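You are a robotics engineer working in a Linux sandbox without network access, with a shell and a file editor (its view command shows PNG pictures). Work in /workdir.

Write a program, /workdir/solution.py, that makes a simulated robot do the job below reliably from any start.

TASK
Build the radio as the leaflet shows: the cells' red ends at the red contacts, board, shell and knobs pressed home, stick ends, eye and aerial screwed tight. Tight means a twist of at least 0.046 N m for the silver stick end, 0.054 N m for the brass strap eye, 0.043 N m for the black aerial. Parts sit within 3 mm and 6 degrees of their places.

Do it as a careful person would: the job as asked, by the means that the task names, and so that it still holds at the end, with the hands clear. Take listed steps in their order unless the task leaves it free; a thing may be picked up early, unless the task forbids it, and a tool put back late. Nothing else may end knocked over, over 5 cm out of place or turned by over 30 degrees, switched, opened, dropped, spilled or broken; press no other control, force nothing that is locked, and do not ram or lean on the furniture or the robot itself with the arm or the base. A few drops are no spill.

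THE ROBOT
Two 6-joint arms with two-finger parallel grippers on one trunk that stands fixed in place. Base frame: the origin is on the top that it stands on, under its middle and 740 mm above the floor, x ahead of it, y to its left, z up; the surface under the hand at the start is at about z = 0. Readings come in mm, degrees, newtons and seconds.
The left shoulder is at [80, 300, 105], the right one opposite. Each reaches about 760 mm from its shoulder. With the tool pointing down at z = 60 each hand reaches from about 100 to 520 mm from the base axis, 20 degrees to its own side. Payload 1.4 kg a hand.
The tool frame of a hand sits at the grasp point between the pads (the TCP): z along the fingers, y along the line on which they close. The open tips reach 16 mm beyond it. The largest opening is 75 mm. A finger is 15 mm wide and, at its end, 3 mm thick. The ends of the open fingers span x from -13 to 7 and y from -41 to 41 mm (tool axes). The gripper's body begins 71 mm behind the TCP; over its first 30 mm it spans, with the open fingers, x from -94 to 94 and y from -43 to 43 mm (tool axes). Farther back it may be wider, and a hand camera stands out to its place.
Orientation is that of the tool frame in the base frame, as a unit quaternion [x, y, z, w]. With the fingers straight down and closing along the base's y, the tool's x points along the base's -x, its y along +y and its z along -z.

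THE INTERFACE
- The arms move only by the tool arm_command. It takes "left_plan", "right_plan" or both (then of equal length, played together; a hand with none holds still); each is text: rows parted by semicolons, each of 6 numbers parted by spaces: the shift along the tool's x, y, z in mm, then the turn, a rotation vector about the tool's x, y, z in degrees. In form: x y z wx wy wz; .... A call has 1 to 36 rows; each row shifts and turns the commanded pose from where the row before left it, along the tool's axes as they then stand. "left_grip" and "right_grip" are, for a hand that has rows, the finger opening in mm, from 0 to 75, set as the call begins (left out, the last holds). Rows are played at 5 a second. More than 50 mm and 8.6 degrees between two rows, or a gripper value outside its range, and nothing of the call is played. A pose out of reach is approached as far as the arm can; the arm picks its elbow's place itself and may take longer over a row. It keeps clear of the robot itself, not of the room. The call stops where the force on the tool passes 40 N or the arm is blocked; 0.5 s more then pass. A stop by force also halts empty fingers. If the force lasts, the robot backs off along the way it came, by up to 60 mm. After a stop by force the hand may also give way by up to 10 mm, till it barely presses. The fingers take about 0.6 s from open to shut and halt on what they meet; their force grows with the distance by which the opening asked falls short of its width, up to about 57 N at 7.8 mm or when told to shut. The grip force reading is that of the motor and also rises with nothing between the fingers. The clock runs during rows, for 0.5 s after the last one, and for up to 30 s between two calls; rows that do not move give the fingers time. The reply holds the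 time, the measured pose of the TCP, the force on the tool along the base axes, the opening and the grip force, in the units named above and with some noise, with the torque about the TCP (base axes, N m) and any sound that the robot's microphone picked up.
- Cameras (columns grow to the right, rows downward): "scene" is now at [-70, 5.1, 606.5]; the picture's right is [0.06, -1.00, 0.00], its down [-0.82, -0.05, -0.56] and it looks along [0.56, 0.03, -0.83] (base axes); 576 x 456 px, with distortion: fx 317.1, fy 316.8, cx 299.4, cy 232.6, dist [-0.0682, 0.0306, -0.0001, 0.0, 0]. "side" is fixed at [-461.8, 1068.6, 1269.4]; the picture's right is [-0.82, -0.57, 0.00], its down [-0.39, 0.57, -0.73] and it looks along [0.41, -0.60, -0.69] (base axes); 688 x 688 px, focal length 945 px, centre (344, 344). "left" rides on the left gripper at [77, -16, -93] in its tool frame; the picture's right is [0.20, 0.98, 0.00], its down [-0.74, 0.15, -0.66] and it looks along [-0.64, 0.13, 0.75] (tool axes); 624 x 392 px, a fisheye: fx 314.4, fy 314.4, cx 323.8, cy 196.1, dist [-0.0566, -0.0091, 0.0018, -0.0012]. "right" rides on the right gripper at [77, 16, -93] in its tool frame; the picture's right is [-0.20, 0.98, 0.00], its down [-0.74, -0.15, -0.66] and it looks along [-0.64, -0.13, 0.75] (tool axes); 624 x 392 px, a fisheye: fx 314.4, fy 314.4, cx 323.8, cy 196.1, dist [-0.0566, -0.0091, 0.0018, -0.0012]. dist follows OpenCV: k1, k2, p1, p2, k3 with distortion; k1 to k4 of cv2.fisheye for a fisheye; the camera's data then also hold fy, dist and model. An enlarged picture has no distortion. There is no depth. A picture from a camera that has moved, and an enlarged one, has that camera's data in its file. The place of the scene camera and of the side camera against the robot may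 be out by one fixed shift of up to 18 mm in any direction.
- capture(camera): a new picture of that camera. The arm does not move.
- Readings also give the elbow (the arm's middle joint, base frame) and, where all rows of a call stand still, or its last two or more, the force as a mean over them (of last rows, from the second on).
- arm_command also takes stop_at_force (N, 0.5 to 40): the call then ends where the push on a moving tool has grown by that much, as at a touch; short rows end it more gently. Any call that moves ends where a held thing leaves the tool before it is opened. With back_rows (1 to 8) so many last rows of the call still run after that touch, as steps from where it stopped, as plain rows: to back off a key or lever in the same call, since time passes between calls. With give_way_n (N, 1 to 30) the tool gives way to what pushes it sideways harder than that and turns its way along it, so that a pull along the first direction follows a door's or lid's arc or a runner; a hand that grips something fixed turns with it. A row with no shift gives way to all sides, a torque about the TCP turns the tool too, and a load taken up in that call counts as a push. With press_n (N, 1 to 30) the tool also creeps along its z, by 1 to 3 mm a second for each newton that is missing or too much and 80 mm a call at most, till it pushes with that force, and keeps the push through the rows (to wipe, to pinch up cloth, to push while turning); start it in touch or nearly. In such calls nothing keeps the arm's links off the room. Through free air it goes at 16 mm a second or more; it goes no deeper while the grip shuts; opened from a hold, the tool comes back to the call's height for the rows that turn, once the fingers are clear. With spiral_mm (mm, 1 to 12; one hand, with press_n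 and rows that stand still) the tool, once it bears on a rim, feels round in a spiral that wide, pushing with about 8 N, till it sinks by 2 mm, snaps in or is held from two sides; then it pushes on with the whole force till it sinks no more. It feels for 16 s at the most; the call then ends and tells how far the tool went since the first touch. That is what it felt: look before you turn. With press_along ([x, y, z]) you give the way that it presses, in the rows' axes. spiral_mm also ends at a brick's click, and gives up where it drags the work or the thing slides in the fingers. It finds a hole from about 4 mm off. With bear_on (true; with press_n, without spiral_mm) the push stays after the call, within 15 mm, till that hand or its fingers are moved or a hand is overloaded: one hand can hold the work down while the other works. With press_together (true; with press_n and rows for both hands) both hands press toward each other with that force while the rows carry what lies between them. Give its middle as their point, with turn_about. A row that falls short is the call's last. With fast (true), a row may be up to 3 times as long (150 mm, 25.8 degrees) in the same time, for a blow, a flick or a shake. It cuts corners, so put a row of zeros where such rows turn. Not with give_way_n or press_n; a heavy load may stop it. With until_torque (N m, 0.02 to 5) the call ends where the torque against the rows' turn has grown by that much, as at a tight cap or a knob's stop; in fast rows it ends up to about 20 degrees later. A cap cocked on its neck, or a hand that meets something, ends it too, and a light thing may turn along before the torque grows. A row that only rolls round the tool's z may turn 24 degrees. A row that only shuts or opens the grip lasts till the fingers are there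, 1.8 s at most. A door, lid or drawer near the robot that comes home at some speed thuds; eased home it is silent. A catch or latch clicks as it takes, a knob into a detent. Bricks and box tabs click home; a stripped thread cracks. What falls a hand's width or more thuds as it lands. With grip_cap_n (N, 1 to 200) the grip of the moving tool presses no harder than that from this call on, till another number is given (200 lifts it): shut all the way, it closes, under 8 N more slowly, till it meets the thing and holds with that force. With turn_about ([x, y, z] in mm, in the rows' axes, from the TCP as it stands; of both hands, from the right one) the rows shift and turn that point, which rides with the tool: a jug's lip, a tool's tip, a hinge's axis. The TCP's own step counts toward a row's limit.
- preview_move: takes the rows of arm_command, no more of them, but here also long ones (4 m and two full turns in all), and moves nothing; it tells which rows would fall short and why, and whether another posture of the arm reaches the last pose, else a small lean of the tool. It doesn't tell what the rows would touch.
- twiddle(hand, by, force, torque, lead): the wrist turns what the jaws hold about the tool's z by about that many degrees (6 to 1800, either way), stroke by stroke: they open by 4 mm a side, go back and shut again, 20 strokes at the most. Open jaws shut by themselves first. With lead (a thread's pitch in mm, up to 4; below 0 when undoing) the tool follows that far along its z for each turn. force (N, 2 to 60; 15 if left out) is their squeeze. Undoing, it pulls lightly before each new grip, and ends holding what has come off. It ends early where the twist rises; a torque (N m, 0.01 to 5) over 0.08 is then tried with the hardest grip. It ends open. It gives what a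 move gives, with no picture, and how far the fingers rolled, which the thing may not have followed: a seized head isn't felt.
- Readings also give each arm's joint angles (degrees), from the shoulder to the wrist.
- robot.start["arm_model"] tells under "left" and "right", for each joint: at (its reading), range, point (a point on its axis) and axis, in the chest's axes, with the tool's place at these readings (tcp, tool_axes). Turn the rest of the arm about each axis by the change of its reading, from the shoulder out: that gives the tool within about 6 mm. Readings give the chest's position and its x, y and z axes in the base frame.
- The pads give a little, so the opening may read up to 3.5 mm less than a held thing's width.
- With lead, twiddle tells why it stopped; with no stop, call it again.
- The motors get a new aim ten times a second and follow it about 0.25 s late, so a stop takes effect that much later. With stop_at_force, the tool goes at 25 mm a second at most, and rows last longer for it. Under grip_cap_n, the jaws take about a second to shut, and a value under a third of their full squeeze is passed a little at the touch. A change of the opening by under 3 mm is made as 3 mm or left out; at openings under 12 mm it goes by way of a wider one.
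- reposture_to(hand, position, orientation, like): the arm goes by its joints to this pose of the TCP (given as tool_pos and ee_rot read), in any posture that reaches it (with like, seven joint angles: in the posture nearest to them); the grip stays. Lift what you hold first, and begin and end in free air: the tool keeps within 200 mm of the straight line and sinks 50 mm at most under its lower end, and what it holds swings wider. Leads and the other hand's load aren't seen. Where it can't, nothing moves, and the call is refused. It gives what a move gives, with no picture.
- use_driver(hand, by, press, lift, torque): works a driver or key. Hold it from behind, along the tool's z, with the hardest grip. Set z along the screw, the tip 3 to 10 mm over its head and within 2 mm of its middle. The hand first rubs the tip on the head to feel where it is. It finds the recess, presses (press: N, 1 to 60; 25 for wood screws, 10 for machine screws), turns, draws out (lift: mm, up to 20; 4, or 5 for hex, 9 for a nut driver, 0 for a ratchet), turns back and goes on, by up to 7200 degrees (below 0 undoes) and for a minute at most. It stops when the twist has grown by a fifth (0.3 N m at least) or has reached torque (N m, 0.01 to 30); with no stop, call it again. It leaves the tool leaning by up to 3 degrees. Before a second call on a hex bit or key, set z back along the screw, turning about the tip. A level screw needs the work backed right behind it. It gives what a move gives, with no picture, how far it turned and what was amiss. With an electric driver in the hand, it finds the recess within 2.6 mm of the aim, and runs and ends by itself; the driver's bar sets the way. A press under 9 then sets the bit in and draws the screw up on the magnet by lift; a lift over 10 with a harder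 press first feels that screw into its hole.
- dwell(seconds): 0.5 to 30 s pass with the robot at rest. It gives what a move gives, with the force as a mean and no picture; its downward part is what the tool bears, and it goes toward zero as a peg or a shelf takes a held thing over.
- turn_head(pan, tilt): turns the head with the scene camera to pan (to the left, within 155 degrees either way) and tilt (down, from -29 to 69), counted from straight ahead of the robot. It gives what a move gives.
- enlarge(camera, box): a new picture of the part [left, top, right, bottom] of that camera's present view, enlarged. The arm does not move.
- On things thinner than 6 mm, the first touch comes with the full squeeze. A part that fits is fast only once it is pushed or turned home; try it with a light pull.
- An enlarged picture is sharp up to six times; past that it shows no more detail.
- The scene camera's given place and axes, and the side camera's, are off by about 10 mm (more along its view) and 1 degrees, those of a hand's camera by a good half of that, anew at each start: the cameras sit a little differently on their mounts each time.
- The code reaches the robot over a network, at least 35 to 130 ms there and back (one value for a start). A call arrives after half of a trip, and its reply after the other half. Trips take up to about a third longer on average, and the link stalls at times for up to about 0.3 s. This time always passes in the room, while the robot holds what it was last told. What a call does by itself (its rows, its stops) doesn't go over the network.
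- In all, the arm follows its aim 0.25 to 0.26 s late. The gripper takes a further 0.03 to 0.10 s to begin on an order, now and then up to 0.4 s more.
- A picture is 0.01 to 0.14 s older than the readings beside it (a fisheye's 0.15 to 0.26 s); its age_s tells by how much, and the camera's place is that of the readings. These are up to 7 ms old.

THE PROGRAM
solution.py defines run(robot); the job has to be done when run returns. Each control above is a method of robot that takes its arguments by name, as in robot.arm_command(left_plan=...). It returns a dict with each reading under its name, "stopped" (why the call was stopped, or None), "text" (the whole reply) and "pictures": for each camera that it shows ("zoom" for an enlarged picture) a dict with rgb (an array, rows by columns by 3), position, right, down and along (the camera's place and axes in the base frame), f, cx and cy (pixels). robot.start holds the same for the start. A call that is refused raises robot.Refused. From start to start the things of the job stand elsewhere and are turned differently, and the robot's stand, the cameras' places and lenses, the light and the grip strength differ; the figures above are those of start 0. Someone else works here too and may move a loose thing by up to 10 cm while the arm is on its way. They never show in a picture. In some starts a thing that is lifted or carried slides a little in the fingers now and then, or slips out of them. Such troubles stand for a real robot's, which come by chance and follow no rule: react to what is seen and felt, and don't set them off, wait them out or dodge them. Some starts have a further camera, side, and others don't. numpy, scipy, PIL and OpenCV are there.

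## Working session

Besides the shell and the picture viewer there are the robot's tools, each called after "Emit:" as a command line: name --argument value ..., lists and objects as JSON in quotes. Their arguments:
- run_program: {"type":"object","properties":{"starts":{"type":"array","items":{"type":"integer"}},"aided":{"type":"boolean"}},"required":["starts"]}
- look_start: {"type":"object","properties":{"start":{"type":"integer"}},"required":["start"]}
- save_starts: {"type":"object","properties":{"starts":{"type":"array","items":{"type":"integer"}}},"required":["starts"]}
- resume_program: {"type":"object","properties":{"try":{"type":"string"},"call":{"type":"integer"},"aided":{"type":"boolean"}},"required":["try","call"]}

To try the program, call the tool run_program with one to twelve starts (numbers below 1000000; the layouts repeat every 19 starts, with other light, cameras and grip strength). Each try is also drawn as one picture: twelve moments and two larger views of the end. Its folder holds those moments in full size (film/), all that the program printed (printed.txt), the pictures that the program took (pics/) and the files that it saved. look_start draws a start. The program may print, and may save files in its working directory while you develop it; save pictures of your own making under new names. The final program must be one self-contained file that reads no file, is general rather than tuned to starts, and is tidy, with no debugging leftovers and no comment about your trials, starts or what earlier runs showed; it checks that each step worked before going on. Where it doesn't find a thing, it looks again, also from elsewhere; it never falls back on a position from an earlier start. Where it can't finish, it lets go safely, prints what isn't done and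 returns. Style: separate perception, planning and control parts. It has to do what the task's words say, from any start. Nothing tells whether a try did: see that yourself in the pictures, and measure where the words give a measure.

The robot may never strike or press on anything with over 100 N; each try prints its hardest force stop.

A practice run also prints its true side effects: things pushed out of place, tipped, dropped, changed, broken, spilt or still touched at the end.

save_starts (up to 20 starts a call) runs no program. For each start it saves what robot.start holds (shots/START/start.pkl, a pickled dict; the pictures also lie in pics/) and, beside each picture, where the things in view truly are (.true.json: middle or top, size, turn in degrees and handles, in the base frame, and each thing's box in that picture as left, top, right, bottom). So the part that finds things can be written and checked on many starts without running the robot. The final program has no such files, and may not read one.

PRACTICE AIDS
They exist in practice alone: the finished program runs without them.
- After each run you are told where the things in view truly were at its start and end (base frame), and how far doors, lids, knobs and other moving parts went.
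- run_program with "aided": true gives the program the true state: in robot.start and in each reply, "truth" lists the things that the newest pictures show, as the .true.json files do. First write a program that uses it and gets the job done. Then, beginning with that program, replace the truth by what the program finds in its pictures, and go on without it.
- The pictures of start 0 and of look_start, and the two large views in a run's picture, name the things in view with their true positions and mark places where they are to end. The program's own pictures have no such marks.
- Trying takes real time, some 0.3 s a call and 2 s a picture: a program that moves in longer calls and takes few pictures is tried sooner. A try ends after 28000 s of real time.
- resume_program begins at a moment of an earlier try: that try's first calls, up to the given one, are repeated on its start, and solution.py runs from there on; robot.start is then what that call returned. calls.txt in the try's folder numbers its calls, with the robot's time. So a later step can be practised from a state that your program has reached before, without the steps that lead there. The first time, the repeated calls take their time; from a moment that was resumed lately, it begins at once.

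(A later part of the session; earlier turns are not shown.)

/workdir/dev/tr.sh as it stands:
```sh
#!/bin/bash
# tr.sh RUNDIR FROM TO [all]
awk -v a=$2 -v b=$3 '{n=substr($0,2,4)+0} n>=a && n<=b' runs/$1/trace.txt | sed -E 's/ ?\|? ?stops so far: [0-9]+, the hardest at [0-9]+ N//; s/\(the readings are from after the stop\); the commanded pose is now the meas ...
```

```bash
cd /workdir && W=200 dev/tr.sh 028_start140 748 1200 all | grep -v "held " | grep -E "STEP|radio seen|twist|tighten|grip_cap_n': 60|until_torque|press_n|enter|fasten|stop_at_force': (6|7|9)" | cut -c1-175 | awk '!/radio seen/ || (++k%3==0)' | head -150
```

```text
[ 748 1157.8] tighten strap eye
[ 750 1165.7] . l arm_com 1 {'grip_cap_n': 60.0, 'left_grip': 0.0} [300.85 45.98 62.96] F [2.0, -2.2, 1.2] w 14.8 59.9 
[ 751 1172.2] . l arm_com 30 {'until_torque': 0.14} [299.89 45.29 62.86] F [0.2, -2.8, 0.5] M [0.0, 0.03, 0.05] roll -113.2 w 14.8 60.4 
[ 751 1172.2] twist 239 False
[ 754 1180.9] . l arm_com 1 {'grip_cap_n': 60.0, 'left_grip': 0.0} [301. 46.07 66.77] F [-2.5, 2.5, 0.4] w 15.0 60.3 
[ 755 1187.5] . l arm_com 30 {'until_torque': 0.14} [299.87 45.86 66.25] F [0.9, -2.6, 2.3] M [0.01, 0.02, 0.04] roll -113.3 w 15.0 60.3 
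[ 755 1187.5] twist 239 False
[ 758 1196.5] . l arm_com 1 {'grip_cap_n': 60.0, 'left_grip': 0.0} [300.53 45.8 65.05] F [-1.5, 0.5, -0.1] w 14.5 60.5 
[ 759 1203.0] . l arm_com 30 {'until_torque': 0.14} [300.03 45.89 64.51] F [0.8, -1.8, 0.1] M [-0.06, -0.09, 0.05] roll -113.5 w 14.5 59.5 
[ 759 1203.0] twist 239 False
[ 762 1211.7] . l arm_com 1 {'grip_cap_n': 60.0, 'left_grip': 0.0} [299.96 45.1 66.05] F [1.6, -1.7, 2.4] w 14.8 60.5 
[ 763 1218.3] . l arm_com 30 {'until_torque': 0.14} [300.37 45.66 65.71] F [1.9, -2.8, 1.9] M [0.11, 0.12, 0.13] roll -113.6 w 14.8 59.8 
[ 763 1218.3] twist 239 False
[ 766 1227.0] . l arm_com 1 {'grip_cap_n': 60.0, 'left_grip': 0.0} [300.35 45.3 64.82] F [-3.2, 2.0, 0.2] w 15.0 60.7 
[ 767 1228.1] . l arm_com 30 {'until_torque': 0.14} [300.2 45.14 64.94] F [3.2, -1.5, 3.0] M [0.02, 0.03, -0.09] roll 104.5 w 15.0 59.4 stopped in row 3 (left hand): the torqu
[ 767 1228.1] twist 8 True
[ 770 1231.6] . l arm_com 1 {'grip_cap_n': 60.0, 'left_grip': 0.0} [300.82 47.11 64.96] F [-0.4, 0.2, -0.1] w 15.0 60.2 
[ 771 1232.7] . l arm_com 30 {'until_torque': 0.14} [301.73 47.23 65.22] F [3.3, -1.9, 0.8] M [0.2, 0.0, -0.14] roll 105.1 w 15.0 59.8 stopped in row 3 (left hand): the torque
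[ 771 1232.7] twist 8 True
[ 773 1235.6] STEP knob 0
[ 787 1255.5] radio seen off by [1.19 0.76 0.6 ] [-0.07 -0.02 -0.06] 
[ 787 1255.5] enter
[ 788 1258.5] . l arm_com 12 {'stop_at_force': 6} [366.36 90.4 67.31] F [-1.7, 2.0, -0.4] w 15.8 36.7 stopped in row 11 (left hand): the force on the tool changed by as much a
[ 789 1258.5] fasten 0
[ 790 1260.7] . l arm_com 6 {'press_n': 10} [365.84 90.55 65.43] F [1.8, -2.0, 11.6] w 15.8 36.9 
[ 791 1262.5] . l arm_com 6 {'press_n': 16} [365.86 90.37 63.72] F [1.5, -1.7, 16.4] w 15.8 36.8 heard: snap
[ 792 1264.2] . l arm_com 6 {'press_n': 1.5} [366.05 90.45 65.16] F [-3.1, 1.2, 2.1] w 15.8 36.6 
[ 794 1267.0] STEP knob 1
[ 820 1297.5] radio seen off by [0.52 1.03 1.17] [-0.23 -0.08 0.05] 
[ 823 1299.9] enter
[ 824 1302.2] . l arm_com 13 {'stop_at_force': 6} [368.87 1.98 77.36] F [-2.2, 2.0, 0.2] w 15.8 36.9 stopped in row 6 (left hand): the force on the tool changed by as much as 
[ 825 1304.3] . l arm_com 10 {'stop_at_force': 7} [368.99 1.42 77.15] F [-2.5, 2.9, -0.9] w 15.8 36.5 stopped in row 7 (left hand): the force on the tool changed by as much as
[ 826 1305.8] . l arm_com 10 {'stop_at_force': 9} [367.99 1.45 77.15] F [2.4, -2.2, 3.9] w 15.8 36.7 stopped in row 5 (left hand): the force on the tool changed by as much as 
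[ 831 1309.1] radio seen off by [-0.09 0.84 0.76] [-0.2 0.02 -0.08] 
[ 831 1309.1] enter
[ 832 1312.5] . l arm_com 13 {'stop_at_force': 6} [367.14 1.72 70.57] F [-2.7, 2.4, -0.2] w 15.8 36.6 stopped in row 11 (left hand): the force on the tool changed by as much a
[ 833 1313.8] . l arm_com 5 {'stop_at_force': 7} [366.66 1.34 69.77] F [-1.6, 1.7, -1.5] w 15.8 36.5 stopped in row 4 (left hand): the force on the tool changed by as much as 
[ 834 1313.8] fasten 1
[ 835 1316.1] . l arm_com 6 {'press_n': 10} [366.37 1.12 67.86] F [0.5, 2.2, 10.9] w 15.8 36.5 
[ 836 1317.8] . l arm_com 6 {'press_n': 16} [366.38 1.15 66.32] F [1.8, 0.7, 15.9] w 15.8 36.2 heard: snap
[ 837 1319.6] . l arm_com 6 {'press_n': 1.5} [366.67 1.14 67.6 ] F [-3.0, 3.7, 2.7] w 15.8 36.7 
[ 839 1322.7] STEP stick end 0
[ 867 1393.4] radio seen off by [0.13 0.93 0.86] [-0.16 0.02 -0.06] 
[ 876 1400.4] radio seen off by [0.17 1.46 1.04] [-0.22 0.16 -0.01] 
[ 881 1404.1] enter
[ 882 1406.9] . l arm_com 10 {'stop_at_force': 6} [315.6 99.28 79.43] F [-2.4, 2.6, 0.0] w 10.8 42.2 stopped in row 7 (left hand): the force on the tool changed by as much as 
[ 883 1408.6] . l arm_com 6 {'stop_at_force': 7} [315.39 99.06 74.44] F [2.6, -1.9, 5.6] w 10.8 42.9 
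[ 884 1408.6] radio seen off by [0.31 1.33 0.77] [-0.19 0.11 -0.05] 
[ 884 1408.6] fasten 0
[ 885 1413.5] . l arm_com 16 {'until_torque': 0.11, 'press_n': 4} [314.09 100.54 74.02] F [1.4, -1.6, 7.1] M [0.04, 0.11, 0.08] roll -111.8 w 10.8 42.4 
[ 885 1413.5] twist 127 False
[ 886 1415.2] . l arm_com 6 {'press_n': 1.5} [314.19 100.54 74.02] F [0.6, -0.9, 5.7] w 10.8 43.2 
[ 887 1416.2] tighten stick end
[ 889 1424.2] . l arm_com 1 {'grip_cap_n': 60.0, 'left_grip': 0.0} [314.7 99.51 75.17] F [-1.0, 1.2, 0.0] w 10.8 60.5 
[ 890 1431.6] . l arm_com 30 {'until_torque': 0.11} [314.82 99.46 74.94] F [2.2, -2.2, 0.0] M [0.01, 0.01, 0.02] roll -111.5 w 10.8 59.7 
[ 890 1431.6] twist 239 False
[ 893 1440.6] . l arm_com 1 {'grip_cap_n': 60.0, 'left_grip': 0.0} [314.85 101.26 75.87] F [-0.9, 0.8, -0.9] w 10.8 60.3 
[ 894 1447.5] . l arm_com 30 {'until_torque': 0.11} [313.21 99.77 76.31] F [1.3, -3.9, 0.9] M [-0.03, 0.04, 0.07] roll -111.3 w 10.8 59.4 
[ 894 1447.5] twist 239 False
[ 897 1456.3] . l arm_com 1 {'grip_cap_n': 60.0, 'left_grip': 0.0} [316.32 101.65 76.05] F [0.7, -1.3, 0.0] w 10.5 59.8 
[ 898 1463.2] . l arm_com 30 {'until_torque': 0.11} [313.69 100.44 75.43] F [-0.4, 0.4, 0.2] M [-0.06, 0.04, 0.06] roll -111.4 w 10.5 60.2 
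[ 898 1463.2] twist 239 False
[ 901 1472.0] . l arm_com 1 {'grip_cap_n': 60.0, 'left_grip': 0.0} [314.97 101. 75. ] F [2.0, -1.7, 1.1] w 10.8 59.8 
[ 902 1479.3] . l arm_com 30 {'until_torque': 0.11} [314.63 99.37 75.94] F [0.9, -2.0, -0.5] M [-0.01, 0.05, 0.03] roll -110.8 w 10.8 60.0 
[ 902 1479.3] twist 239 False
[ 905 1488.1] . l arm_com 1 {'grip_cap_n': 60.0, 'left_grip': 0.0} [315.45 101.09 76.09] F [-1.1, 1.1, 0.9] w 10.8 60.2 
[ 906 1495.0] . l arm_com 30 {'until_torque': 0.11} [313.44 99.68 76.32] F [2.1, -2.9, 0.3] M [-0.06, 0.01, 0.0] roll -111.3 w 10.8 59.8 
[ 906 1495.0] twist 240 False
[ 909 1503.8] . l arm_com 1 {'grip_cap_n': 60.0, 'left_grip': 0.0} [316.61 102.06 75.82] F [-0.4, 0.9, -0.3] w 10.5 59.6 
[ 910 1510.3] . l arm_com 30 {'until_torque': 0.11} [313.19 100.05 75.07] F [0.9, -1.6, 0.3] M [-0.05, 0.09, 0.02] roll -111.5 w 10.5 59.9 
[ 910 1510.3] twist 240 False
[ 913 1519.0] . l arm_com 1 {'grip_cap_n': 60.0, 'left_grip': 0.0} [316.15 100.61 76.35] F [1.4, -0.8, 0.5] w 10.5 60.4 
[ 914 1525.5] . l arm_com 30 {'until_torque': 0.11} [314.89 100.33 76.65] F [-0.7, -0.9, -0.8] M [-0.03, 0.0, 0.02] roll -111.5 w 10.5 60.2 
[ 914 1525.5] twist 239 False
[ 917 1534.3] . l arm_com 1 {'grip_cap_n': 60.0, 'left_grip': 0.0} [316.14 100.52 77.16] F [-1.7, 1.5, -0.4] w 10.8 60.6 
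[ 918 1541.3] . l arm_com 30 {'until_torque': 0.11} [314.41 100.85 76.92] F [2.1, -2.7, 1.8] M [0.07, 0.07, 0.04] roll -111.2 w 10.8 60.5 
[ 918 1541.3] twist 239 False
[ 921 1550.2] . l arm_com 1 {'grip_cap_n': 60.0, 'left_grip': 0.0} [315.66 100.7 75.74] F [0.3, 0.4, 0.0] w 10.5 59.8 
[ 922 1555.0] . l arm_com 30 {'until_torque': 0.11} [315.24 98.09 76.1 ] F [1.0, -0.8, 1.0] M [-0.02, -0.02, 0.0] roll 0.6 w 10.5 59.3 stopped in row 16 (left hand): the torqu
[ 922 1555.0] twist 120 True
[ 925 1560.9] . l arm_com 1 {'grip_cap_n': 60.0, 'left_grip': 0.0} [314.28 100.69 75.52] F [-0.1, 0.9, 0.7] w 10.8 60.3 
[ 926 1562.0] . l arm_com 30 {'until_torque': 0.11} [315.44 100.85 75.73] F [0.8, -1.4, -0.4] M [0.0, 0.01, -0.1] roll 105.2 w 10.5 60.3 stopped in row 3 (left hand): the torq
[ 926 1562.0] twist 8 True
[ 928 1564.8] STEP stick end 1
[ 977 1660.5] radio seen off by [0.17 1.29 0.55] [-0.13 -0.03 -0.14] 
[ 990 1671.7] radio seen off by [-0.13 0.92 1.03] [-0.12 -0.06 -0.17] 
[ 990 1671.7] enter
[ 991 1675.0] . l arm_com 10 {'stop_at_force': 6} [315.53 -8.98 75.45] F [0.7, 0.2, 1.6] w 10.8 40.7 stopped in row 10 (left hand): the force on the tool changed by as much as
[ 992 1675.0] fasten 1
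[ 993 1680.2] . l arm_com 21 {'until_torque': 0.11, 'press_n': 4} [315.31 -8.51 74.13] F [-2.5, 2.7, 2.9] M [-0.03, 0.05, 0.06] roll -112.5 w 10.8 41.9 
[ 993 1680.2] twist 168 False
[ 994 1682.0] . l arm_com 6 {'press_n': 1.5} [315.5 -8.41 74.3 ] F [-0.3, -0.1, 3.6] w 10.8 41.1 
[ 995 1682.9] tighten stick end
[ 997 1690.8] . l arm_com 1 {'grip_cap_n': 60.0, 'left_grip': 0.0} [315.44 -8.9 74.44] F [-0.9, 2.0, 0.3] w 11.0 59.9 
[ 998 1698.1] . l arm_com 29 {'until_torque': 0.11} [315.26 -9.22 74.08] F [-0.6, -0.9, -0.7] M [-0.02, -0.05, 0.03] roll -106.7 w 11.0 60.0 
[ 998 1698.1] twist 231 False
[1001 1706.6] . l arm_com 1 {'grip_cap_n': 60.0, 'left_grip': 0.0} [316.65 -6.86 77.39] F [-1.4, 1.8, 0.2] w 10.8 59.8 
[1002 1714.2] . l arm_com 29 {'until_torque': 0.11} [314.5 -7.96 76.83] F [0.9, -4.3, 2.6] M [0.02, 0.08, 0.04] roll -106.9 w 10.8 59.9 
[1002 1714.2] twist 231 False
[1005 1722.7] . l arm_com 1 {'grip_cap_n': 60.0, 'left_grip': 0.0} [316.78 -7.59 76.22] F [2.7, -2.8, 1.3] w 10.8 59.4 
[1006 1729.4] . l arm_com 29 {'until_torque': 0.11} [315.64 -7.95 75.33] F [0.9, -2.9, 2.5] M [-0.06, 0.07, 0.05] roll -106.5 w 10.5 60.2 
[1006 1729.4] twist 231 False
[1009 1738.0] . l arm_com 1 {'grip_cap_n': 60.0, 'left_grip': 0.0} [316.86 -7.82 77.41] F [0.5, -1.2, 0.1] w 10.5 60.2 
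[1010 1744.4] . l arm_com 29 {'until_torque': 0.11} [315.53 -7.56 76.26] F [2.2, -3.1, 1.3] M [0.05, 0.03, 0.04] roll -106.6 w 10.5 60.0 
[1010 1744.4] twist 231 False
[1013 1752.9] . l arm_com 1 {'grip_cap_n': 60.0, 'left_grip': 0.0} [316.67 -7.94 76.83] F [2.5, -2.4, 1.6] w 10.5 59.9 
[1014 1759.8] . l arm_com 29 {'until_torque': 0.11} [315.23 -7.26 76.01] F [2.0, -3.8, 2.2] M [0.03, 0.0, 0.05] roll -106.8 w 10.5 60.1 
[1014 1759.8] twist 231 False
[1017 1768.4] . l arm_com 1 {'grip_cap_n': 60.0, 'left_grip': 0.0} [316.58 -7.8 76.68] F [2.7, -2.1, 1.1] w 10.5 60.0 
[1018 1775.9] . l arm_com 29 {'until_torque': 0.11} [315.35 -8.65 76.26] F [0.3, -3.0, 3.5] M [-0.03, 0.08, 0.08] roll -106.6 w 10.5 59.5 
[1018 1775.9] twist 231 False
[1021 1784.3] . l arm_com 1 {'grip_cap_n': 60.0, 'left_grip': 0.0} [316.16 -6.41 76.54] F [-1.2, 1.3, -0.1] w 10.8 60.3 
[1022 1790.6] . l arm_com 29 {'until_torque': 0.11} [314.06 -9.13 75.79] F [-0.7, 0.3, -2.6] M [-0.04, 0.03, 0.03] roll -106.3 w 10.8 60.1 
[1022 1790.6] twist 231 False
[1025 1799.0] . l arm_com 1 {'grip_cap_n': 60.0, 'left_grip': 0.0} [317.43 -5.5 74.46] F [1.8, -2.6, 1.1] w 10.8 60.1 
[1026 1805.7] . l arm_com 29 {'until_torque': 0.11} [314.43 -7.94 74.34] F [-1.5, -1.0, 0.6] M [-0.04, 0.0, 0.07] roll -106.9 w 10.8 60.5 
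[1026 1805.7] twist 231 False
[1029 1814.1] . l arm_com 1 {'grip_cap_n': 60.0, 'left_grip': 0.0} [317.54 -7.23 77.98] F [-1.5, 2.0, -0.1] w 10.8 60.4 
[1030 1820.1] . l arm_com 29 {'until_torque': 0.11} [315.28 -11.32 77.69] F [-3.0, 4.2, -3.2] M [-0.01, 0.03, -0.02] roll -21.4 w 10.2 60.1 stopped in row 19 (left hand): the 
[1030 1820.1] twist 142 True
[1033 1826.5] . l arm_com 1 {'grip_cap_n': 60.0, 'left_grip': 0.0} [315.7 -7.53 76.46] F [-0.8, 2.2, 0.1] w 10.8 60.0 
[1034 1827.4] . l arm_com 29 {'until_torque': 0.11} [316.81 -7.44 75.89] F [1.8, -1.8, 1.0] M [-0.04, -0.03, -0.1] roll 109.4 w 10.8 59.8 stopped in row 3 (left hand): the tor
[1034 1827.4] twist 3 True
[1036 1830.2] STEP aerial 0
[1068 1897.8] radio seen off by [0.26 0.38 0.25] [ 0.21 -0.27 -0.31] 
[1074 1902.3] radio seen off by [0.62 1.5 0.75] [ 0.26 -0.26 -0.15] 
[1074 1902.3] enter
[1075 1905.1] . l arm_com 10 {'stop_at_force': 6} [369.72 44.99 68.95] F [-2.7, 2.8, -1.6] w 12.8 42.5 stopped in row 10 (left hand): the force on the tool changed by as much 
[1080 1908.0] radio seen off by [0. 0. 0.] [0. 0. 0.] NOFIT
[1082 1909.8] enter
[1083 1912.2] . l arm_com 10 {'stop_at_force': 6} [369.97 42.84 73.47] F [5.0, -2.4, 4.2] w 12.8 42.8 stopped in row 7 (left hand): the force on the tool changed by as much as
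[1084 1913.4] . l arm_com 7 {'stop_at_force': 7} [369.71 42.71 73.79] F [-1.2, 1.3, -0.7] w 12.8 42.9 stopped in row 3 (left hand): the force on the tool changed by as much as
[1085 1914.8] . l arm_com 7 {'stop_at_force': 9} [369.34 43.74 73.42] F [-1.2, 0.0, 0.2] w 12.8 42.7 stopped in row 4 (left hand): the force on the tool changed by as much as 
[1088 1916.5] radio seen off by [0. 0. 0.] [0. 0. 0.] NOFIT
[1094 1921.2] radio seen off by [0. 0. 0.] [0. 0. 0.] NOFIT
[1098 1924.5] enter
[1099 1926.2] . l arm_com 10 {'stop_at_force': 6} [371.47 44.52 73.08] F [-3.7, 2.3, -0.2] w 12.8 42.9 stopped in row 4 (left hand): the force on the tool changed by as much a
[1100 1927.3] . l arm_com 10 {'stop_at_force': 7} [371.54 44.54 73.69] F [-3.2, 2.0, -1.1] w 12.8 43.0 stopped in row 3 (left hand): the force on the tool changed by as much a
[1101 1928.8] . l arm_com 10 {'stop_at_force': 9} [371.18 44.43 73.49] F [-4.5, 2.6, -0.8] w 12.8 42.8 stopped in row 4 (left hand): the force on the tool changed by as much a
[1106 1932.0] radio seen off by [0. 0. 0.] [0. 0. 0.] NOFIT
[1115 1939.2] radio seen off by [0. 0. 0.] [0. 0. 0.] NOFIT
[1127 1949.1] radio seen off by [0. 0. 0.] [0. 0. 0.] NOFIT
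[1127 1949.1] enter
[1128 1951.2] . l arm_com 10 {'stop_at_force': 6} [370.7 42.54 73.09] F [-0.2, -0.4, 1.3] w 12.8 42.4 stopped in row 6 (left hand): the force on the tool changed by as much as
[1129 1952.7] . l arm_com 8 {'stop_at_force': 7} [370.54 42.22 73.2 ] F [-5.1, 3.6, -1.3] w 12.8 42.1 stopped in row 5 (left hand): the force on the tool changed by as much as
[1130 1954.1] . l arm_com 8 {'stop_at_force': 9} [370.92 42.51 73.47] F [-3.1, 3.3, -1.1] w 12.8 42.2 stopped in row 4 (left hand): the force on the tool changed by as much as
[1138 1961.0] radio seen off by [ 2.1 -0.41 5.17] [ 1.35 0.02 -0.36] 
[1147 1969.0] radio seen off by [ 1.81 -0.04 4.83] [ 1.49 -0.12 -0.51] 
[1149 1970.3] enter
[1150 1972.8] . l arm_com 11 {'stop_at_force': 6} [371.35 44.94 78.05] F [-1.9, 1.9, -0.2] w 12.8 42.5 stopped in row 7 (left hand): the force on the tool changed by as much a
```

```bash
cd /workdir && W=200 dev/tr.sh 028_start140 1066 1090 all | head -60; W=200 dev/tr.sh 028_start140 1136 1190 all | grep -v "held "| head -50
```

```text
[1066 1895.5] held aerial 0.79 moved [ 0.26 -0.03 -0.21] [0.39 0.25 0. ] vs truth [-1.7 0.2 2.3]
[1066 1895.5] radio seen off by [0.83 0.79 1.32] [ 0.29 -0.33 -0.23] 
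[1066 1895.5] MISS aerial [-3.59 1.6 30.2 ] [ 0.63 -0.98 0.01]
[1067 1897.8] . l arm_com 7 {'stop_at_force': 15} [370.73 43.21 81.48] F [-0.9, 1.1, 0.4] w 12.8 42.4 
[1068 1897.8] held aerial 0.79 moved [ 0.07 -0.05 0.12] [0.1 0.07 0. ] vs truth [-2.1 0.4 1. ]
[1068 1897.8] radio seen off by [0.26 0.38 0.25] [ 0.21 -0.27 -0.31] 
[1068 1897.8] MISS aerial [ 2.15 -1.4 16.28] [-0.07 -0.61 0. ]
[1069 1899.7] . l arm_com 4 {'stop_at_force': 15} [370.18 44.39 76.15] F [-3.9, 1.8, -0.4] w 12.8 42.5 
[1070 1899.7] held aerial 0.77 moved [ 0. -0.02 -0. ] [ 0.01 -0.01 0. ] vs truth [-1.6 0.5 0.8]
[1070 1899.7] radio seen off by [0.59 1.31 0.51] [ 0.18 -0.3 -0.18] 
[1070 1899.7] MISS aerial [ 1.11 -1.09 10.7 ] [ 0.25 -0.11 0. ]
[1071 1900.9] . l arm_com 2 [369.87 45.84 75.12] F [1.5, -1.8, -0.3] w 12.8 42.2 
[1072 1900.9] held aerial 0.75 moved [-0.01 -0.01 0.03] [ 0. -0.03 -0. ] vs truth [-1.5 0.9 1.9]
[1072 1900.9] radio seen off by [0.8 1.14 0.96] [ 0.32 -0.3 -0.17] 
[1072 1900.9] MISS aerial [0.52 0.51 9.21] [0.26 0.27 0. ]
[1073 1902.3] . l arm_com 2 [370.55 45.45 76.66] F [-2.4, 1.3, -0.5] w 12.8 42.7 
[1074 1902.3] held aerial 0.77 moved [ 0.06 0.02 -0.01] [0.07 0.06 0. ] vs truth [-1.9 0.7 1.4]
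[1074 1902.3] radio seen off by [0.62 1.5 0.75] [ 0.26 -0.26 -0.15] 
[1074 1902.3] MISS aerial [ 1.59 -0.07 10.96] [ 0.18 -0.11 0. ]
[1074 1902.3] enter
[1075 1905.1] . l arm_com 10 {'stop_at_force': 6} [369.72 44.99 68.95] F [-2.7, 2.8, -1.6] w 12.8 42.5 stopped in row 10 (left hand): the force on the tool changed by as much as was asked; the command
[1076 1905.1] held aerial 0.77 moved [-0. -0.03 0.11] [ 0.01 -0.01 0. ] vs truth [-1.8 -0. 1.5]
[1076 1905.1] radio seen off by [-0.07 0.8 0.42] [ 0.34 -0.19 -0.28] 
[1076 1905.1] MISS aerial [ 1.19 -0.02 3.48] [-0.07 0.46 -0. ]
[1077 1906.5] . l arm_com 3 [369.79 44.44 77.75] F [-2.4, 1.6, -1.0] w 12.8 42.3 
[1077 1906.5] next aim [ 2.19 -0.42 -2.4 ] ray [ 0.56 -0.05 -0.82]
[1077 1906.5] aim 0
[1078 1906.5] held aerial 0.76 moved [ 0.08 -0. -0.05] [0.13 0.04 0. ] vs truth [-2.4 0.8 1.5]
[1078 1906.5] radio seen off by [0.21 0.95 5.39] [ 1.7 -0.29 -0.23] 
[1078 1906.5] MISS aerial [ 1.37 -0.3 7.37] [ 0.08 1.67 -0.01]
[1079 1908.0] . l arm_com 3 {'stop_at_force': 15} [369.22 45.49 81.13] F [2.4, -3.1, 0.3] w 12.8 42.8 
[1080 1908.0] held aerial 0.78 moved [ 0.02 0.01 -0.02] [-0.01 0.07 0. ] vs truth [0. 2. 1.6]
[1080 1908.0] radio seen off by [0. 0. 0.] [0. 0. 0.] NOFIT
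[1080 1908.0] MISS aerial [ 2.29 2.86 16.15] [-0.06 -1.13 0. ]
[1081 1909.8] . l arm_com 4 {'stop_at_force': 15} [369.69 43.44 77.28] F [2.4, -1.5, 8.7] w 12.8 42.7 
[1082 1909.8] held aerial 0.78 moved [ 0.02 -0.01 -0.02] [0.02 0.03 0. ] vs truth [-1.2 1.2 0.5]
[1082 1909.8] radio seen off by [0.67 1.5 3.8 ] [ 1.62 -0.23 -0.11] 
[1082 1909.8] MISS aerial [ 2.01 -0.67 8.53] [ 0.11 0.81 -0. ]
[1082 1909.8] enter
[1083 1912.2] . l arm_com 10 {'stop_at_force': 6} [369.97 42.84 73.47] F [5.0, -2.4, 4.2] w 12.8 42.8 stopped in row 7 (left hand): the force on the tool changed by as much as was asked; the commanded
[1084 1913.4] . l arm_com 7 {'stop_at_force': 7} [369.71 42.71 73.79] F [-1.2, 1.3, -0.7] w 12.8 42.9 stopped in row 3 (left hand): the force on the tool changed by as much as was asked; the commanded
[1085 1914.8] . l arm_com 7 {'stop_at_force': 9} [369.34 43.74 73.42] F [-1.2, 0.0, 0.2] w 12.8 42.7 stopped in row 4 (left hand): the force on the tool changed by as much as was asked; the commanded 
[1086 1914.8] held aerial 0.78 moved [0.06 0.01 0.12] [0.11 0.01 0. ] vs truth [-1.6 0.8 1. ]
[1086 1914.8] radio seen off by [0.18 1.35 4.96] [ 1.81 -0.24 -0.21] 
[1086 1914.8] MISS aerial [ 1.71 -0.48 3.4 ] [0.45 1.31 0.01]
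[1087 1916.5] . l arm_com 3 [368.15 44.13 80.86] F [-0.4, 0.3, -1.3] w 12.8 42.8 
[1087 1916.5] next aim [ 2.17 0.62 -2.4 ] ray [ 0.56 -0.04 -0.83]
[1087 1916.5] aim 0
[1088 1916.5] held aerial 0.78 moved [0.22 0.03 0.14] [0.33 0.16 0. ] vs truth [-1.8 1.1 1.5]
[1088 1916.5] radio seen off by [0. 0. 0.] [0. 0. 0.] NOFIT
[1088 1916.5] MISS aerial [ 0.37 1.13 15.69] [ 0.33 -0.31 0. ]
[1089 1918.2] . l arm_com 4 {'stop_at_force': 15} [369.67 43.83 78.29] F [-3.2, 2.6, -2.1] w 12.8 42.3 
[1090 1918.2] held aerial 0.79 moved [ 0.13 -0.01 -0.16] [0.19 0.14 0. ] vs truth [-1.7 1.4 1.1]
[1090 1918.2] radio seen off by [0. 0. 0.] [0. 0. 0.] NOFIT
[1090 1918.2] MISS aerial [ 1.5 0.43 13.28] [ 0.44 -0.44 0. ]
[1136 1958.4] radio seen off by [0. 0. 0.] [0. 0. 0.] NOFIT
[1136 1958.4] MISS aerial [ 2.41 -1.52 13.94] [-0.47 -1.91 0. ]
[1136 1958.4] carry_over 0
[1137 1961.0] . l arm_com 8 [368.27 44.42 95.08] F [2.4, -0.7, -0.1] w 12.8 42.2 
[1138 1961.0] radio seen off by [ 2.1 -0.41 5.17] [ 1.35 0.02 -0.36] 
[1138 1961.0] MISS aerial [-2.83 -0.97 25.36] [0.25 0.84 0.01]
[1139 1963.3] . l arm_com 6 {'stop_at_force': 15} [373.03 45.25 83.65] F [1.1, -0.9, 0.3] w 12.8 42.9 
[1140 1963.3] radio seen off by [ 1.94 -0.51 5.43] [ 1.45 -0.23 -0.52] 
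[1140 1963.3] MISS aerial [ 2.32 -0.2 13.48] [0.3 0.19 0.01]
[1141 1964.7] . l arm_com 2 [373.64 44.29 82.5 ] F [1.4, -1.0, 1.1] w 12.8 42.9 
[1142 1965.7] . l arm_com 2 [371.9 42.37 81.38] F [0.8, -0.4, 0.3] w 12.8 43.1 
[1143 1965.7] radio seen off by [ 1.83 -0.4 4.95] [ 1.57 -0.17 -0.54] 
[1143 1965.7] MISS aerial [ 2.72 -1.57 11.75] [0.34 0.1 0.01]
[1144 1967.0] . l arm_com 2 [372.18 44.12 80.14] F [1.3, -1.3, 0.0] w 12.8 42.6 
[1145 1968.0] . l arm_com 2 [372.67 44.41 79.94] F [-1.8, 0.7, -0.6] w 12.8 42.7 
[1146 1969.0] . l arm_com 2 [374.43 44.59 81.08] F [-2.7, 1.0, -1.1] w 12.8 42.4 
[1147 1969.0] radio seen off by [ 1.81 -0.04 4.83] [ 1.49 -0.12 -0.51] 
[1147 1969.0] MISS aerial [ 3.93 -1.31 11.55] [ 0.25 -0.15 0.01]
[1148 1970.3] . l arm_com 2 [373.44 45.09 80.63] F [2.0, -1.2, -0.3] w 12.8 42.5 
[1149 1970.3] radio seen off by [ 1.71 -0.1 3.72] [ 0.34 -0.78 -0.12] 
[1149 1970.3] MISS aerial [ 3.22 -0.45 12.27] [ 1.14 -1.2 0.02]
[1149 1970.3] enter
[1150 1972.8] . l arm_com 11 {'stop_at_force': 6} [371.35 44.94 78.05] F [-1.9, 1.9, -0.2] w 12.8 42.5 stopped in row 7 (left hand): the force on the tool changed by as much as was asked; the commande
[1151 1975.0] . l arm_com 9 {'stop_at_force': 7} [373.18 46.17 73.62] F [-3.7, 2.2, -1.5] w 12.8 42.9 stopped in row 8 (left hand): the force on the tool changed by as much as was asked; the commanded
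[1152 1976.5] . l arm_com 5 {'stop_at_force': 9} [371.18 45.65 71.79] F [1.9, -0.7, 6.8] w 12.8 42.3 
[1153 1976.5] radio seen off by [ 2.14 -0.42 4.55] [ 1.55 -0.18 -0.6 ] 
[1153 1976.5] MISS aerial [0.23 0.03 3.09] [ 1.48 -1.79 0.05]
[1153 1976.5] fasten 0
[1153 1976.5] start_thread
[1154 1979.2] . l arm_com 6 {'until_torque': 0.21} [367.78 45.11 71.79] F [-3.5, 2.1, -1.4] M [-0.05, -0.02, 0.03] roll 87.5 w 12.5 40.3 stopped in row 6 (left hand): the torque grew by the amount ask
[1154 1979.2] twist -29 True
[1155 1982.2] . l arm_com 12 {'until_torque': 0.11, 'press_n': 4} [368.71 44.44 71.28] F [-7.8, 5.8, 7.1] M [-0.05, -0.33, 0.01] roll 0.1 w 12.5 40.0 
[1155 1982.2] twist 95 False
[1156 1984.0] . l arm_com 6 {'press_n': 1.5} [370.01 43.45 72.04] F [-13.6, 10.1, 1.9] w 12.2 40.2 
[1157 1984.9] . l arm_com 1 {'left_grip': 19.0} [371.82 41.81 68.89] F [6.5, -4.8, 2.3] w 19.2 0.2 
[1157 1984.9] tighten aerial
[1158 1988.9] . l arm_com 16 {'left_grip': 24.0} [366.35 46.9 67.59] F [3.0, -1.2, 1.2] w 24.2 0.1 
[1159 1989.8] . l arm_com 1 {'grip_cap_n': 60.0, 'left_grip': 0.0} [368.13 46.34 68.78] F [-2.2, 2.3, -0.2] w 12.0 59.9 
[1160 1997.4] . l arm_com 29 {'until_torque': 0.11} [365.53 43.62 68.44] F [0.0, -4.8, 0.6] M [0.04, -0.33, 0.05] roll -107.3 w 12.0 60.0 
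[1160 1997.4] twist 231 False
[1161 1998.3] . l arm_com 1 {'left_grip': 24.0} [363.43 45.01 68.73] F [-2.6, 0.3, 0.1] w 24.0 0.1 
[1162 2005.2] . l arm_com 31 {'left_grip': 24.0} [370.6 46.29 67.05] F [-0.4, 2.5, -0.7] w 24.0 0.1 
[1163 2006.1] . l arm_com 1 {'grip_cap_n': 60.0, 'left_grip': 0.0} [370.1 46.59 67.11] F [0.7, -0.9, 1.0] w 12.0 60.0 
[1164 2014.1] . l arm_com 29 {'until_torque': 0.11} [369.33 45.53 67.24] F [1.1, -3.8, -0.6] M [0.08, -0.37, 0.03] roll -107.2 w 12.0 60.0 
[1164 2014.1] twist 231 False
[1165 2015.1] . l arm_com 1 {'left_grip': 24.0} [365.73 47.43 67.04] F [0.0, -3.0, 1.1] w 24.0 0.1 
[1166 2021.7] . l arm_com 30 {'left_grip': 24.0} [372.53 42.75 69.01] F [0.2, -0.5, -0.7] w 24.0 0.1 
[1167 2022.7] . l arm_com 1 {'grip_cap_n': 60.0, 'left_grip': 0.0} [370.85 43.24 69.21] F [0.6, -0.2, 0.7] w 12.5 60.2 
[1168 2029.8] . l arm_com 29 {'until_torque': 0.11} [372.74 45.21 68.37] F [0.9, -0.6, 3.0] M [-0.08, 0.04, 0.06] roll -107.8 w 12.5 59.8 
[1168 2029.8] twist 231 False
```

```bash
cd /workdir && cat tmp/w1.py | head -40; export PYTHONPATH=$PYTHONPATH:/workdir/dev; python tmp/w1.py runs/028 2>&1 | grep -E "aerial|eye|stick" | cut -c1-220 | head -70
```

```text
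import re,sys,glob,numpy as np
def vec(s): return np.array([float(x) for x in s.split()])
for f in sorted(glob.glob(sys.argv[1]+'*/trace.txt')):
    L=open(f).read().split('\n'); last=None; looks=0; out=[]
    for i,l in enumerate(L):
        m=re.search(r'MISS (.*?) \[(.*?)\] \[(.*?)\]',l)
        if m: last=(m[1],vec(m[2]),vec(m[3])); looks+=1
        if re.search(r'\] *insert',l): out.append([l[1:5]]); looks=0
        if re.search(r'\] *enter$',l):
            stops=[]; 
            for j in range(i+1,i+12):
                mm=re.search(r'MISS (.*?) \[(.*?)\] \[(.*?)\]',L[j])
                if mm: break
                k=re.search(r"arm_com (\d+) \{'stop_at_force': ([\d.]+)",L[j])
                if k: r=re.search(r'stopped in row (\d+)',L[j]); stops.append(f"{r[1] if r else '-'}/{k[1]}"+('S' if 'heard' in L[j] else ''))
            if mm: a=vec(mm[2]); out[-1].append(f"{last[0][:8]} L{looks-1} ({last[1][0]:.1f},{last[1][1]:.1f})>{'+'.join(stops)}>({a[0]:.1f},{a[1]:.1f},{a[2]:.1f} t{np.hypot(*vec(mm[3])[:2]):.0f})"); looks=0
    print('==',f.split('/')[1])
    for o in out:
        if len(o)>1 and (len(sys.argv)<3 or any(k in o[1] for k in sys.argv[2:])): print(o[0],o[1],*[x.split(' L')[1] for x in o[2:]],sep=' | ')
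 857 | stick en L3 (1.1,-0.8)>10/10>(0.7,-0.7,2.1 t1)
 941 | stick en L2 (0.6,-1.4)>11/11>(-0.0,-0.8,2.6 t0)
1003 | aerial L4 (1.2,-0.7)>9/10>(0.2,-0.5,3.0 t1)
 824 | stick en L2 (0.8,-0.4)>9/10>(-0.3,-0.2,2.9 t1)
 924 | stick en L2 (1.4,-0.4)>9/10>(-0.3,0.7,2.7 t0)
 984 | aerial L6 (0.7,-0.6)>9/9>(-0.3,0.7,3.2 t1)
 903 | stick en L2 (1.0,-0.6)>7/9+3/7+3/7>(1.6,0.2,7.2 t1) | 3 (0.1,-1.1)>10/11>(-0.9,-0.1,2.6 t1)
1007 | stick en L5 (0.7,-0.6)>9/10+3/7+3/7>(0.7,0.2,7.5 t0) | 5 (-0.3,-0.7)>11/11>(-0.7,-0.5,2.9 t0)
1097 | aerial L2 (0.8,-0.5)>10/10>(0.1,-0.2,2.7 t1)
1098 | stick en L2 (0.6,-0.8)>9/9>(-0.2,-1.2,1.9 t1)
1201 | stick en L3 (0.3,-0.5)>9/9>(-0.6,-0.4,2.1 t0)
1269 | aerial L3 (0.8,-0.2)>9/9>(0.2,-0.6,2.4 t0)
 863 | stick en L6 (1.0,-0.3)>7/10+-/6>(-0.5,0.3,1.7 t1)
 969 | stick en L5 (1.3,0.2)>10/10>(0.2,0.9,2.0 t0)
1064 | aerial L4 (1.6,-0.1)>10/10>(1.2,-0.0,3.5 t0) | 3 (2.0,-0.7)>7/10+3/7+4/7>(1.7,-0.5,3.4 t1) | 5 (2.5,0.9)>4/10+3/10+4/10>(3.1,1.1,8.4 t0) | 7 (3.0,-1.0)>6/10+5/8+4/8>(2.6,-0.6,8.5 t1) | 6 (3.2,-0.5)>7/11+8/9+-/5>(0
 775 | stick en L4 (0.9,-0.3)>7/9+4/6+5/6>(-2.2,-1.3,6.5 t1) | 4 (2.0,-0.1)>10/10>(0.1,-0.4,1.6 t0)
 893 | stick en L4 (0.9,-1.1)>7/10+7/8>(-0.8,0.2,3.8 t2) | 4 (2.5,-1.0)>6/10+3/10+4/10>(2.0,-1.6,7.9 t1) | 5 (-1.1,-0.2)>6/9+5/6>(-0.9,0.5,3.5 t1)
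1002 | aerial L2 (1.2,-0.9)>9/10>(1.1,-0.6,2.5 t0)
 722 | stick en L6 (1.5,-0.8)>8/9+3/5+4/5>(-0.0,-1.1,5.0 t1) | 2 (2.5,0.2)>9/10>(1.7,0.3,-0.2 t1)
 838 | stick en L4 (1.6,-0.3)>9/10+5/5>(1.1,-0.1,1.5 t0)
 908 | aerial L3 (1.0,-0.1)>-/10>(1.6,-0.3,1.2 t0)
1690 | stick en L2 (1.3,-0.3)>10/10>(0.6,0.0,1.5 t1)
1783 | stick en L4 (0.3,-0.5)>9/9>(-0.4,0.0,2.2 t0)
1851 | aerial L4 (1.6,-0.1)>7/10+4/6+4/6>(1.5,1.0,6.4 t1) | 3 (1.9,-0.8)>8/10>(3.4,-1.2,1.4 t1)
 775 | stick en L2 (1.4,-0.4)>10/11>(-0.2,0.4,2.5 t1)
 868 | stick en L4 (0.6,-0.8)>7/9+5/6+5/6>(-0.7,0.7,6.4 t1) | 5 (1.9,-0.4)>11/11>(1.9,-0.8,1.5 t0)
 955 | aerial L2 (1.2,-0.6)>4/10+5/9+6/9>(1.0,0.3,9.2 t1) | 3 (-0.6,-0.1)>10/11>(-0.0,0.1,4.3 t0)
 795 | stick en L4 (1.2,-0.3)>9/10+5/6>(1.2,-0.5,1.4 t0)
 899 | stick en L4 (1.0,-0.6)>9/10>(0.9,-0.9,2.1 t1)
 998 | aerial L7 (0.9,0.1)>11/11>(2.4,-0.4,1.5 t1)
 784 | stick en L1 (1.2,0.2)>11/11>(-0.0,0.5,1.6 t1)
 887 | stick en L9 (0.7,-0.6)>-/10>(0.4,-0.3,1.1 t0)
 966 | aerial L2 (1.3,-0.6)>10/10>(-0.0,-1.1,2.6 t0)
 686 | stick en L3 (0.7,-0.5)>8/10+4/6+4/6>(-0.2,1.2,5.5 t1) | 2 (2.0,-1.0)>10/10>(0.2,-0.6,0.8 t1)
 793 | stick en L2 (0.6,-0.7)>7/9+5/5>(0.5,-0.8,1.5 t0)
 857 | aerial L4 (0.6,-0.5)>9/9>(0.2,-0.2,2.6 t0)
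```

```bash
cd /workdir && W=190 dev/tr.sh 028_start143 325 580 | grep -v "held \|radio seen" | awk '!/MISS/ || (++k%2==0)' | head -130
```

```text
[ 325 542.3] . l arm_com 1 {'grip_cap_n': 45.0, 'left_grip': 0.0} [ 292.22 -153.17 34.86] F [1.5, -2.6, 0.2] w 19.2 41.3 
[ 330 546.7] . l arm_com 1 {'grip_cap_n': 45.0, 'left_grip': 0.0} [ 295.43 -156.46 40.65] F [-2.0, 3.9, -0.6] w 19.2 40.8 
[ 332 548.4] insert 0
[ 332 548.4] carry_over 0
[ 333 553.3] aim 0
[ 335 555.6] . l arm_com 6 {'stop_at_force': 15} [363.39 217.53 55.78] F [2.7, -0.3, 0.1] w 19.2 40.5 
[ 336 555.6] MISS switch [ 0.49 0.01 10.23] [ 0.41 0.24 -0.62]
[ 341 559.7] MISS switch [ 0.45 -0.03 9.8 ] [ 0.72 0.22 -0.26]
[ 349 566.6] MISS switch [ 1.21 -0.62 11.35] [ 0.63 0.51 -0.44]
[ 349 566.6] enter
[ 350 569.9] . l arm_com 13 {'stop_at_force': 7} [362.22 217.91 48.44] F [-2.9, 1.5, 1.0] w 19.2 40.7 stopped in row 11 (left hand): the force on the tool changed by as much as was asked; th
[ 351 571.4] . l arm_com 6 {'stop_at_force': 11} [362.4 218.84 48.61] F [-1.3, -0.3, 0.4] w 19.2 40.8 stopped in row 5 (left hand): the force on the tool changed by as much as was asked; the
[ 352 573.3] . l arm_com 6 {'stop_at_force': 16} [361.49 218.37 48.17] F [-2.7, 0.6, 1.6] w 19.2 40.6 stopped in row 6 (left hand): the force on the tool changed by as much as was asked; the
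[ 353 573.3] fasten 0
[ 355 576.4] check switch
[ 356 576.4] seated switch [0.38 0.09 1.58 1.78] 0.48 seat vs truth [-0. 9. 1.1]
[ 359 585.2] seated switch [ 0.07 -0.2 0. 1.59] 0.22 seat vs truth [-0. 9. 1.1]
[ 361 588.7] seated switch [ 0.04 -0.1 3.25 1.59] 0.32 seat vs truth [-0. 9. 1.1]
[ 361 588.7] SETBACK check the switch is not on its seat
[ 361 588.7] SETBACK fasten the switch is not on its seat
[ 361 588.7] FAILED switch the switch is not on its seat
[ 361 588.7] recover 0
[ 361 588.7] survey
[ 400 595.8] faint []
[ 400 595.8] found [('switch', [190.0, -304.0, 9.0]), ('front shell', [359.0, 455.0, 21.0]), ('strap eye', [398.0, 306.0, 16.0]), ('knob', [298.0, 274.0, 16.0]), ('knob', [253.0, 261.0, 16.0
[ 400 595.8] verify
[ 400 595.8] hunt
[ 406 628.5] faint []
[ 406 628.5] found [('switch', [190.0, -304.0, 9.0]), ('front shell', [359.0, 455.0, 21.0]), ('strap eye', [398.0, 306.0, 16.0]), ('knob', [298.0, 274.0, 16.0]), ('knob', [253.0, 261.0, 16.0
[ 406 628.5] verify
[ 420 635.4] faint ['switch']
[ 420 635.4] found [('switch', [356.0, 198.0, 46.0]), ('switch', [190.0, -304.0, 9.0]), ('front shell', [359.0, 455.0, 21.0]), ('strap eye', [398.0, 306.0, 16.0]), ('knob', [298.0, 274.0, 16
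[ 421 635.4] verify
[ 424 652.5] . r dwell 2 {'seconds': 1} [ 344.14 -259.78 430.78] F [-0.9, -0.5, -0.6] w 47.0 0.1 
[ 436 664.9] faint ['switch']
[ 436 664.9] found [('switch', [364.0, 221.0, 25.0]), ('switch', [190.0, -304.0, 9.0]), ('front shell', [359.0, 455.0, 21.0]), ('strap eye', [398.0, 306.0, 16.0]), ('knob', [298.0, 274.0, 16
[ 437 664.9] verify
[ 440 684.1] saw switch 0.47 [374.6 216.2 22.6] up [1. 0.03 0.02] vs truth [ 11.1 12.7 -12.4]
[ 440 684.1] STEP switch 0
[ 440 684.1] leg left slant 90m last False cost 55.0 take [363. 214. 43.] put [153. 12. 28.] q [ 8. 11. 113. 55. 89. 94.]
[ 440 684.1] leg None
[ 440 684.1] line_up switch 0
[ 440 684.1] leg left slant 90m last False cost 55.0 take [363. 214. 43.] put [153. 12. 28.] q [ 8. 11. 113. 55. 89. 94.]
[ 442 706.9] saw switch 0.41 [375.3 215.1 17.5] up [ 1. 0. -0.] vs truth [ 11.8 11.6 -17.5]
[ 442 706.9] leg left slant 90m last False cost 49.5 take [364. 209. 38.] put [151. 13. 28.] q [ 9. 12. 111. 56. 91. 96.]
[ 444 716.1] saw switch 0.33 [373.7 214.3 17.7] up [ 0.99 0.01 -0.14] vs truth [ 10.2 10.8 -17.3]
[ 444 716.1] leg left slant 90m last False cost 54.9 take [372. 214. 38.] put [129. 44. 28.] q [12. 32. 87. 69. 87. 15.]
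[ 446 727.0] saw switch 0.48 [373.3 217. 24.9] up [ 0.09 1. -0.01] vs truth [ 9.7 13.5 -10.1]
[ 446 727.0] leg left slant 90m last False cost 50.7 take [358. 215. 43.] put [130. 55. 28.] q [16. 23. 97. 62. 95. 13.]
[ 449 739.7] . r dwell 2 {'seconds': 1} [ 342.02 -258.35 426.79] F [0.2, -0.5, 0.1] w 75.1 0.0 
[ 450 739.7] SETBACK line_up the switch is not where it was
[ 450 739.7] FAILED switch the switch is not where it was
[ 450 739.7] recover 0
[ 451 742.6] survey
[ 489 748.1] faint []
[ 489 748.1] found [('switch', [190.0, -304.0, 9.0]), ('front shell', [359.0, 455.0, 21.0]), ('strap eye', [398.0, 306.0, 16.0]), ('knob', [298.0, 274.0, 16.0]), ('knob', [253.0, 261.0, 16.0
[ 489 748.1] verify
[ 489 748.1] hunt
[ 502 776.4] faint ['switch']
[ 502 776.4] found [('switch', [351.0, 216.0, 31.0]), ('switch', [190.0, -304.0, 9.0]), ('front shell', [359.0, 455.0, 21.0]), ('strap eye', [398.0, 306.0, 16.0]), ('knob', [298.0, 274.0, 16
[ 503 776.4] verify
[ 506 793.0] . r dwell 2 {'seconds': 1} [ 341.95 -258.25 426.98] F [-0.1, 0.3, 0.5] w 75.1 0.0 
[ 515 796.8] faint []
[ 515 796.8] found [('switch', [190.0, -304.0, 9.0]), ('front shell', [359.0, 455.0, 21.0]), ('strap eye', [398.0, 306.0, 16.0]), ('knob', [298.0, 274.0, 16.0]), ('knob', [253.0, 261.0, 16.0
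[ 515 796.8] verify
[ 529 805.4] faint []
[ 529 805.4] found [('switch', [190.0, -304.0, 9.0]), ('front shell', [359.0, 455.0, 21.0]), ('strap eye', [398.0, 306.0, 16.0]), ('knob', [298.0, 274.0, 16.0]), ('knob', [253.0, 261.0, 16.0
[ 529 805.4] verify
[ 540 827.3] faint []
[ 540 827.3] found [('switch', [190.0, -304.0, 9.0]), ('front shell', [359.0, 455.0, 21.0]), ('strap eye', [398.0, 306.0, 16.0]), ('knob', [298.0, 274.0, 16.0]), ('knob', [253.0, 261.0, 16.0
[ 540 827.3] verify
[ 547 845.5] faint ['switch']
[ 547 845.5] found [('switch', [363.0, 203.0, 36.0]), ('switch', [190.0, -304.0, 9.0]), ('front shell', [359.0, 455.0, 21.0]), ('strap eye', [398.0, 306.0, 16.0]), ('knob', [298.0, 274.0, 16
[ 548 845.5] verify
[ 550 851.5] saw switch 0.5 [360. 216.3 44.8] up [0.08 0.01 1. ] vs truth [-3.5 12.9 9.8]
[ 550 851.5] STEP switch 0
[ 550 851.5] leg left slant 0 last True cost 4.8 take [360. 216. 49.] put [364. 212. 40.] q [ 10. 11. 109. 60. 95. 97.]
[ 550 851.5] leg None
[ 550 851.5] line_up switch 0
[ 550 851.5] leg left slant 0 last True cost 4.8 take [360. 216. 49.] put [364. 212. 40.] q [ 10. 11. 109. 60. 95. 97.]
[ 552 861.0] saw switch 0.32 [352.4 217.1 19.6] up [-0. 1. 0.01] vs truth [-11.1 13.5 -15.4]
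[ 552 861.0] leg left slant 90m last False cost 46.3 take [364. 212. 40.] put [142. -89. 30.] q [ 9. 13. 110. 57. 91. 95.]
[ 554 868.7] saw switch 0.15 [353.8 208.3 28.8] up [ 1. -0. 0.01] vs truth [-9.7 4.8 -6.2]
[ 554 868.7] leg left slant 90m last False cost 43.3 take [366. 208. 49.] put [144. -70. 28.] q [ 9. 13. 109. 59. 90. 96.]
[ 556 876.4] saw switch 0.1 [354.6 204.7 36.4] up [ 1. -0. 0.03] vs truth [-8.9 1.2 1.4]
[ 556 876.4] leg left slant 90m last False cost 39.5 take [367. 205. 56.] put [144. -70. 28.] q [ 10. 13. 106. 62. 90. 97.]
[ 558 884.3] saw switch 0.11 [353.9 204.9 36.3] up [0.99 0.1 0.05] vs truth [-9.6 1.4 1.3]
[ 558 884.3] leg left slant 90m last False cost 44.7 take [366. 203. 56.] put [144. -70. 28.] q [ 13. 15. 103. 66. 96. 100.]
[ 558 884.3] take switch
[ 560 894.8] . l arm_com 9 {'stop_at_force': 15} [365.91 200.78 56.93] F [1.1, -0.3, 0.5] w 34.8 0.0 
[ 562 897.0] . l arm_com 1 {'grip_cap_n': 45.0, 'left_grip': 0.0} [366.22 204.53 55.26] F [-3.6, -0.3, 0.5] w 18.9 41.6 
[ 563 898.0] SETBACK take the fingers did not close on the switch
[ 563 898.0] FAILED switch the fingers did not close on the switch
[ 563 898.0] recover 0
[ 564 899.8] survey
```

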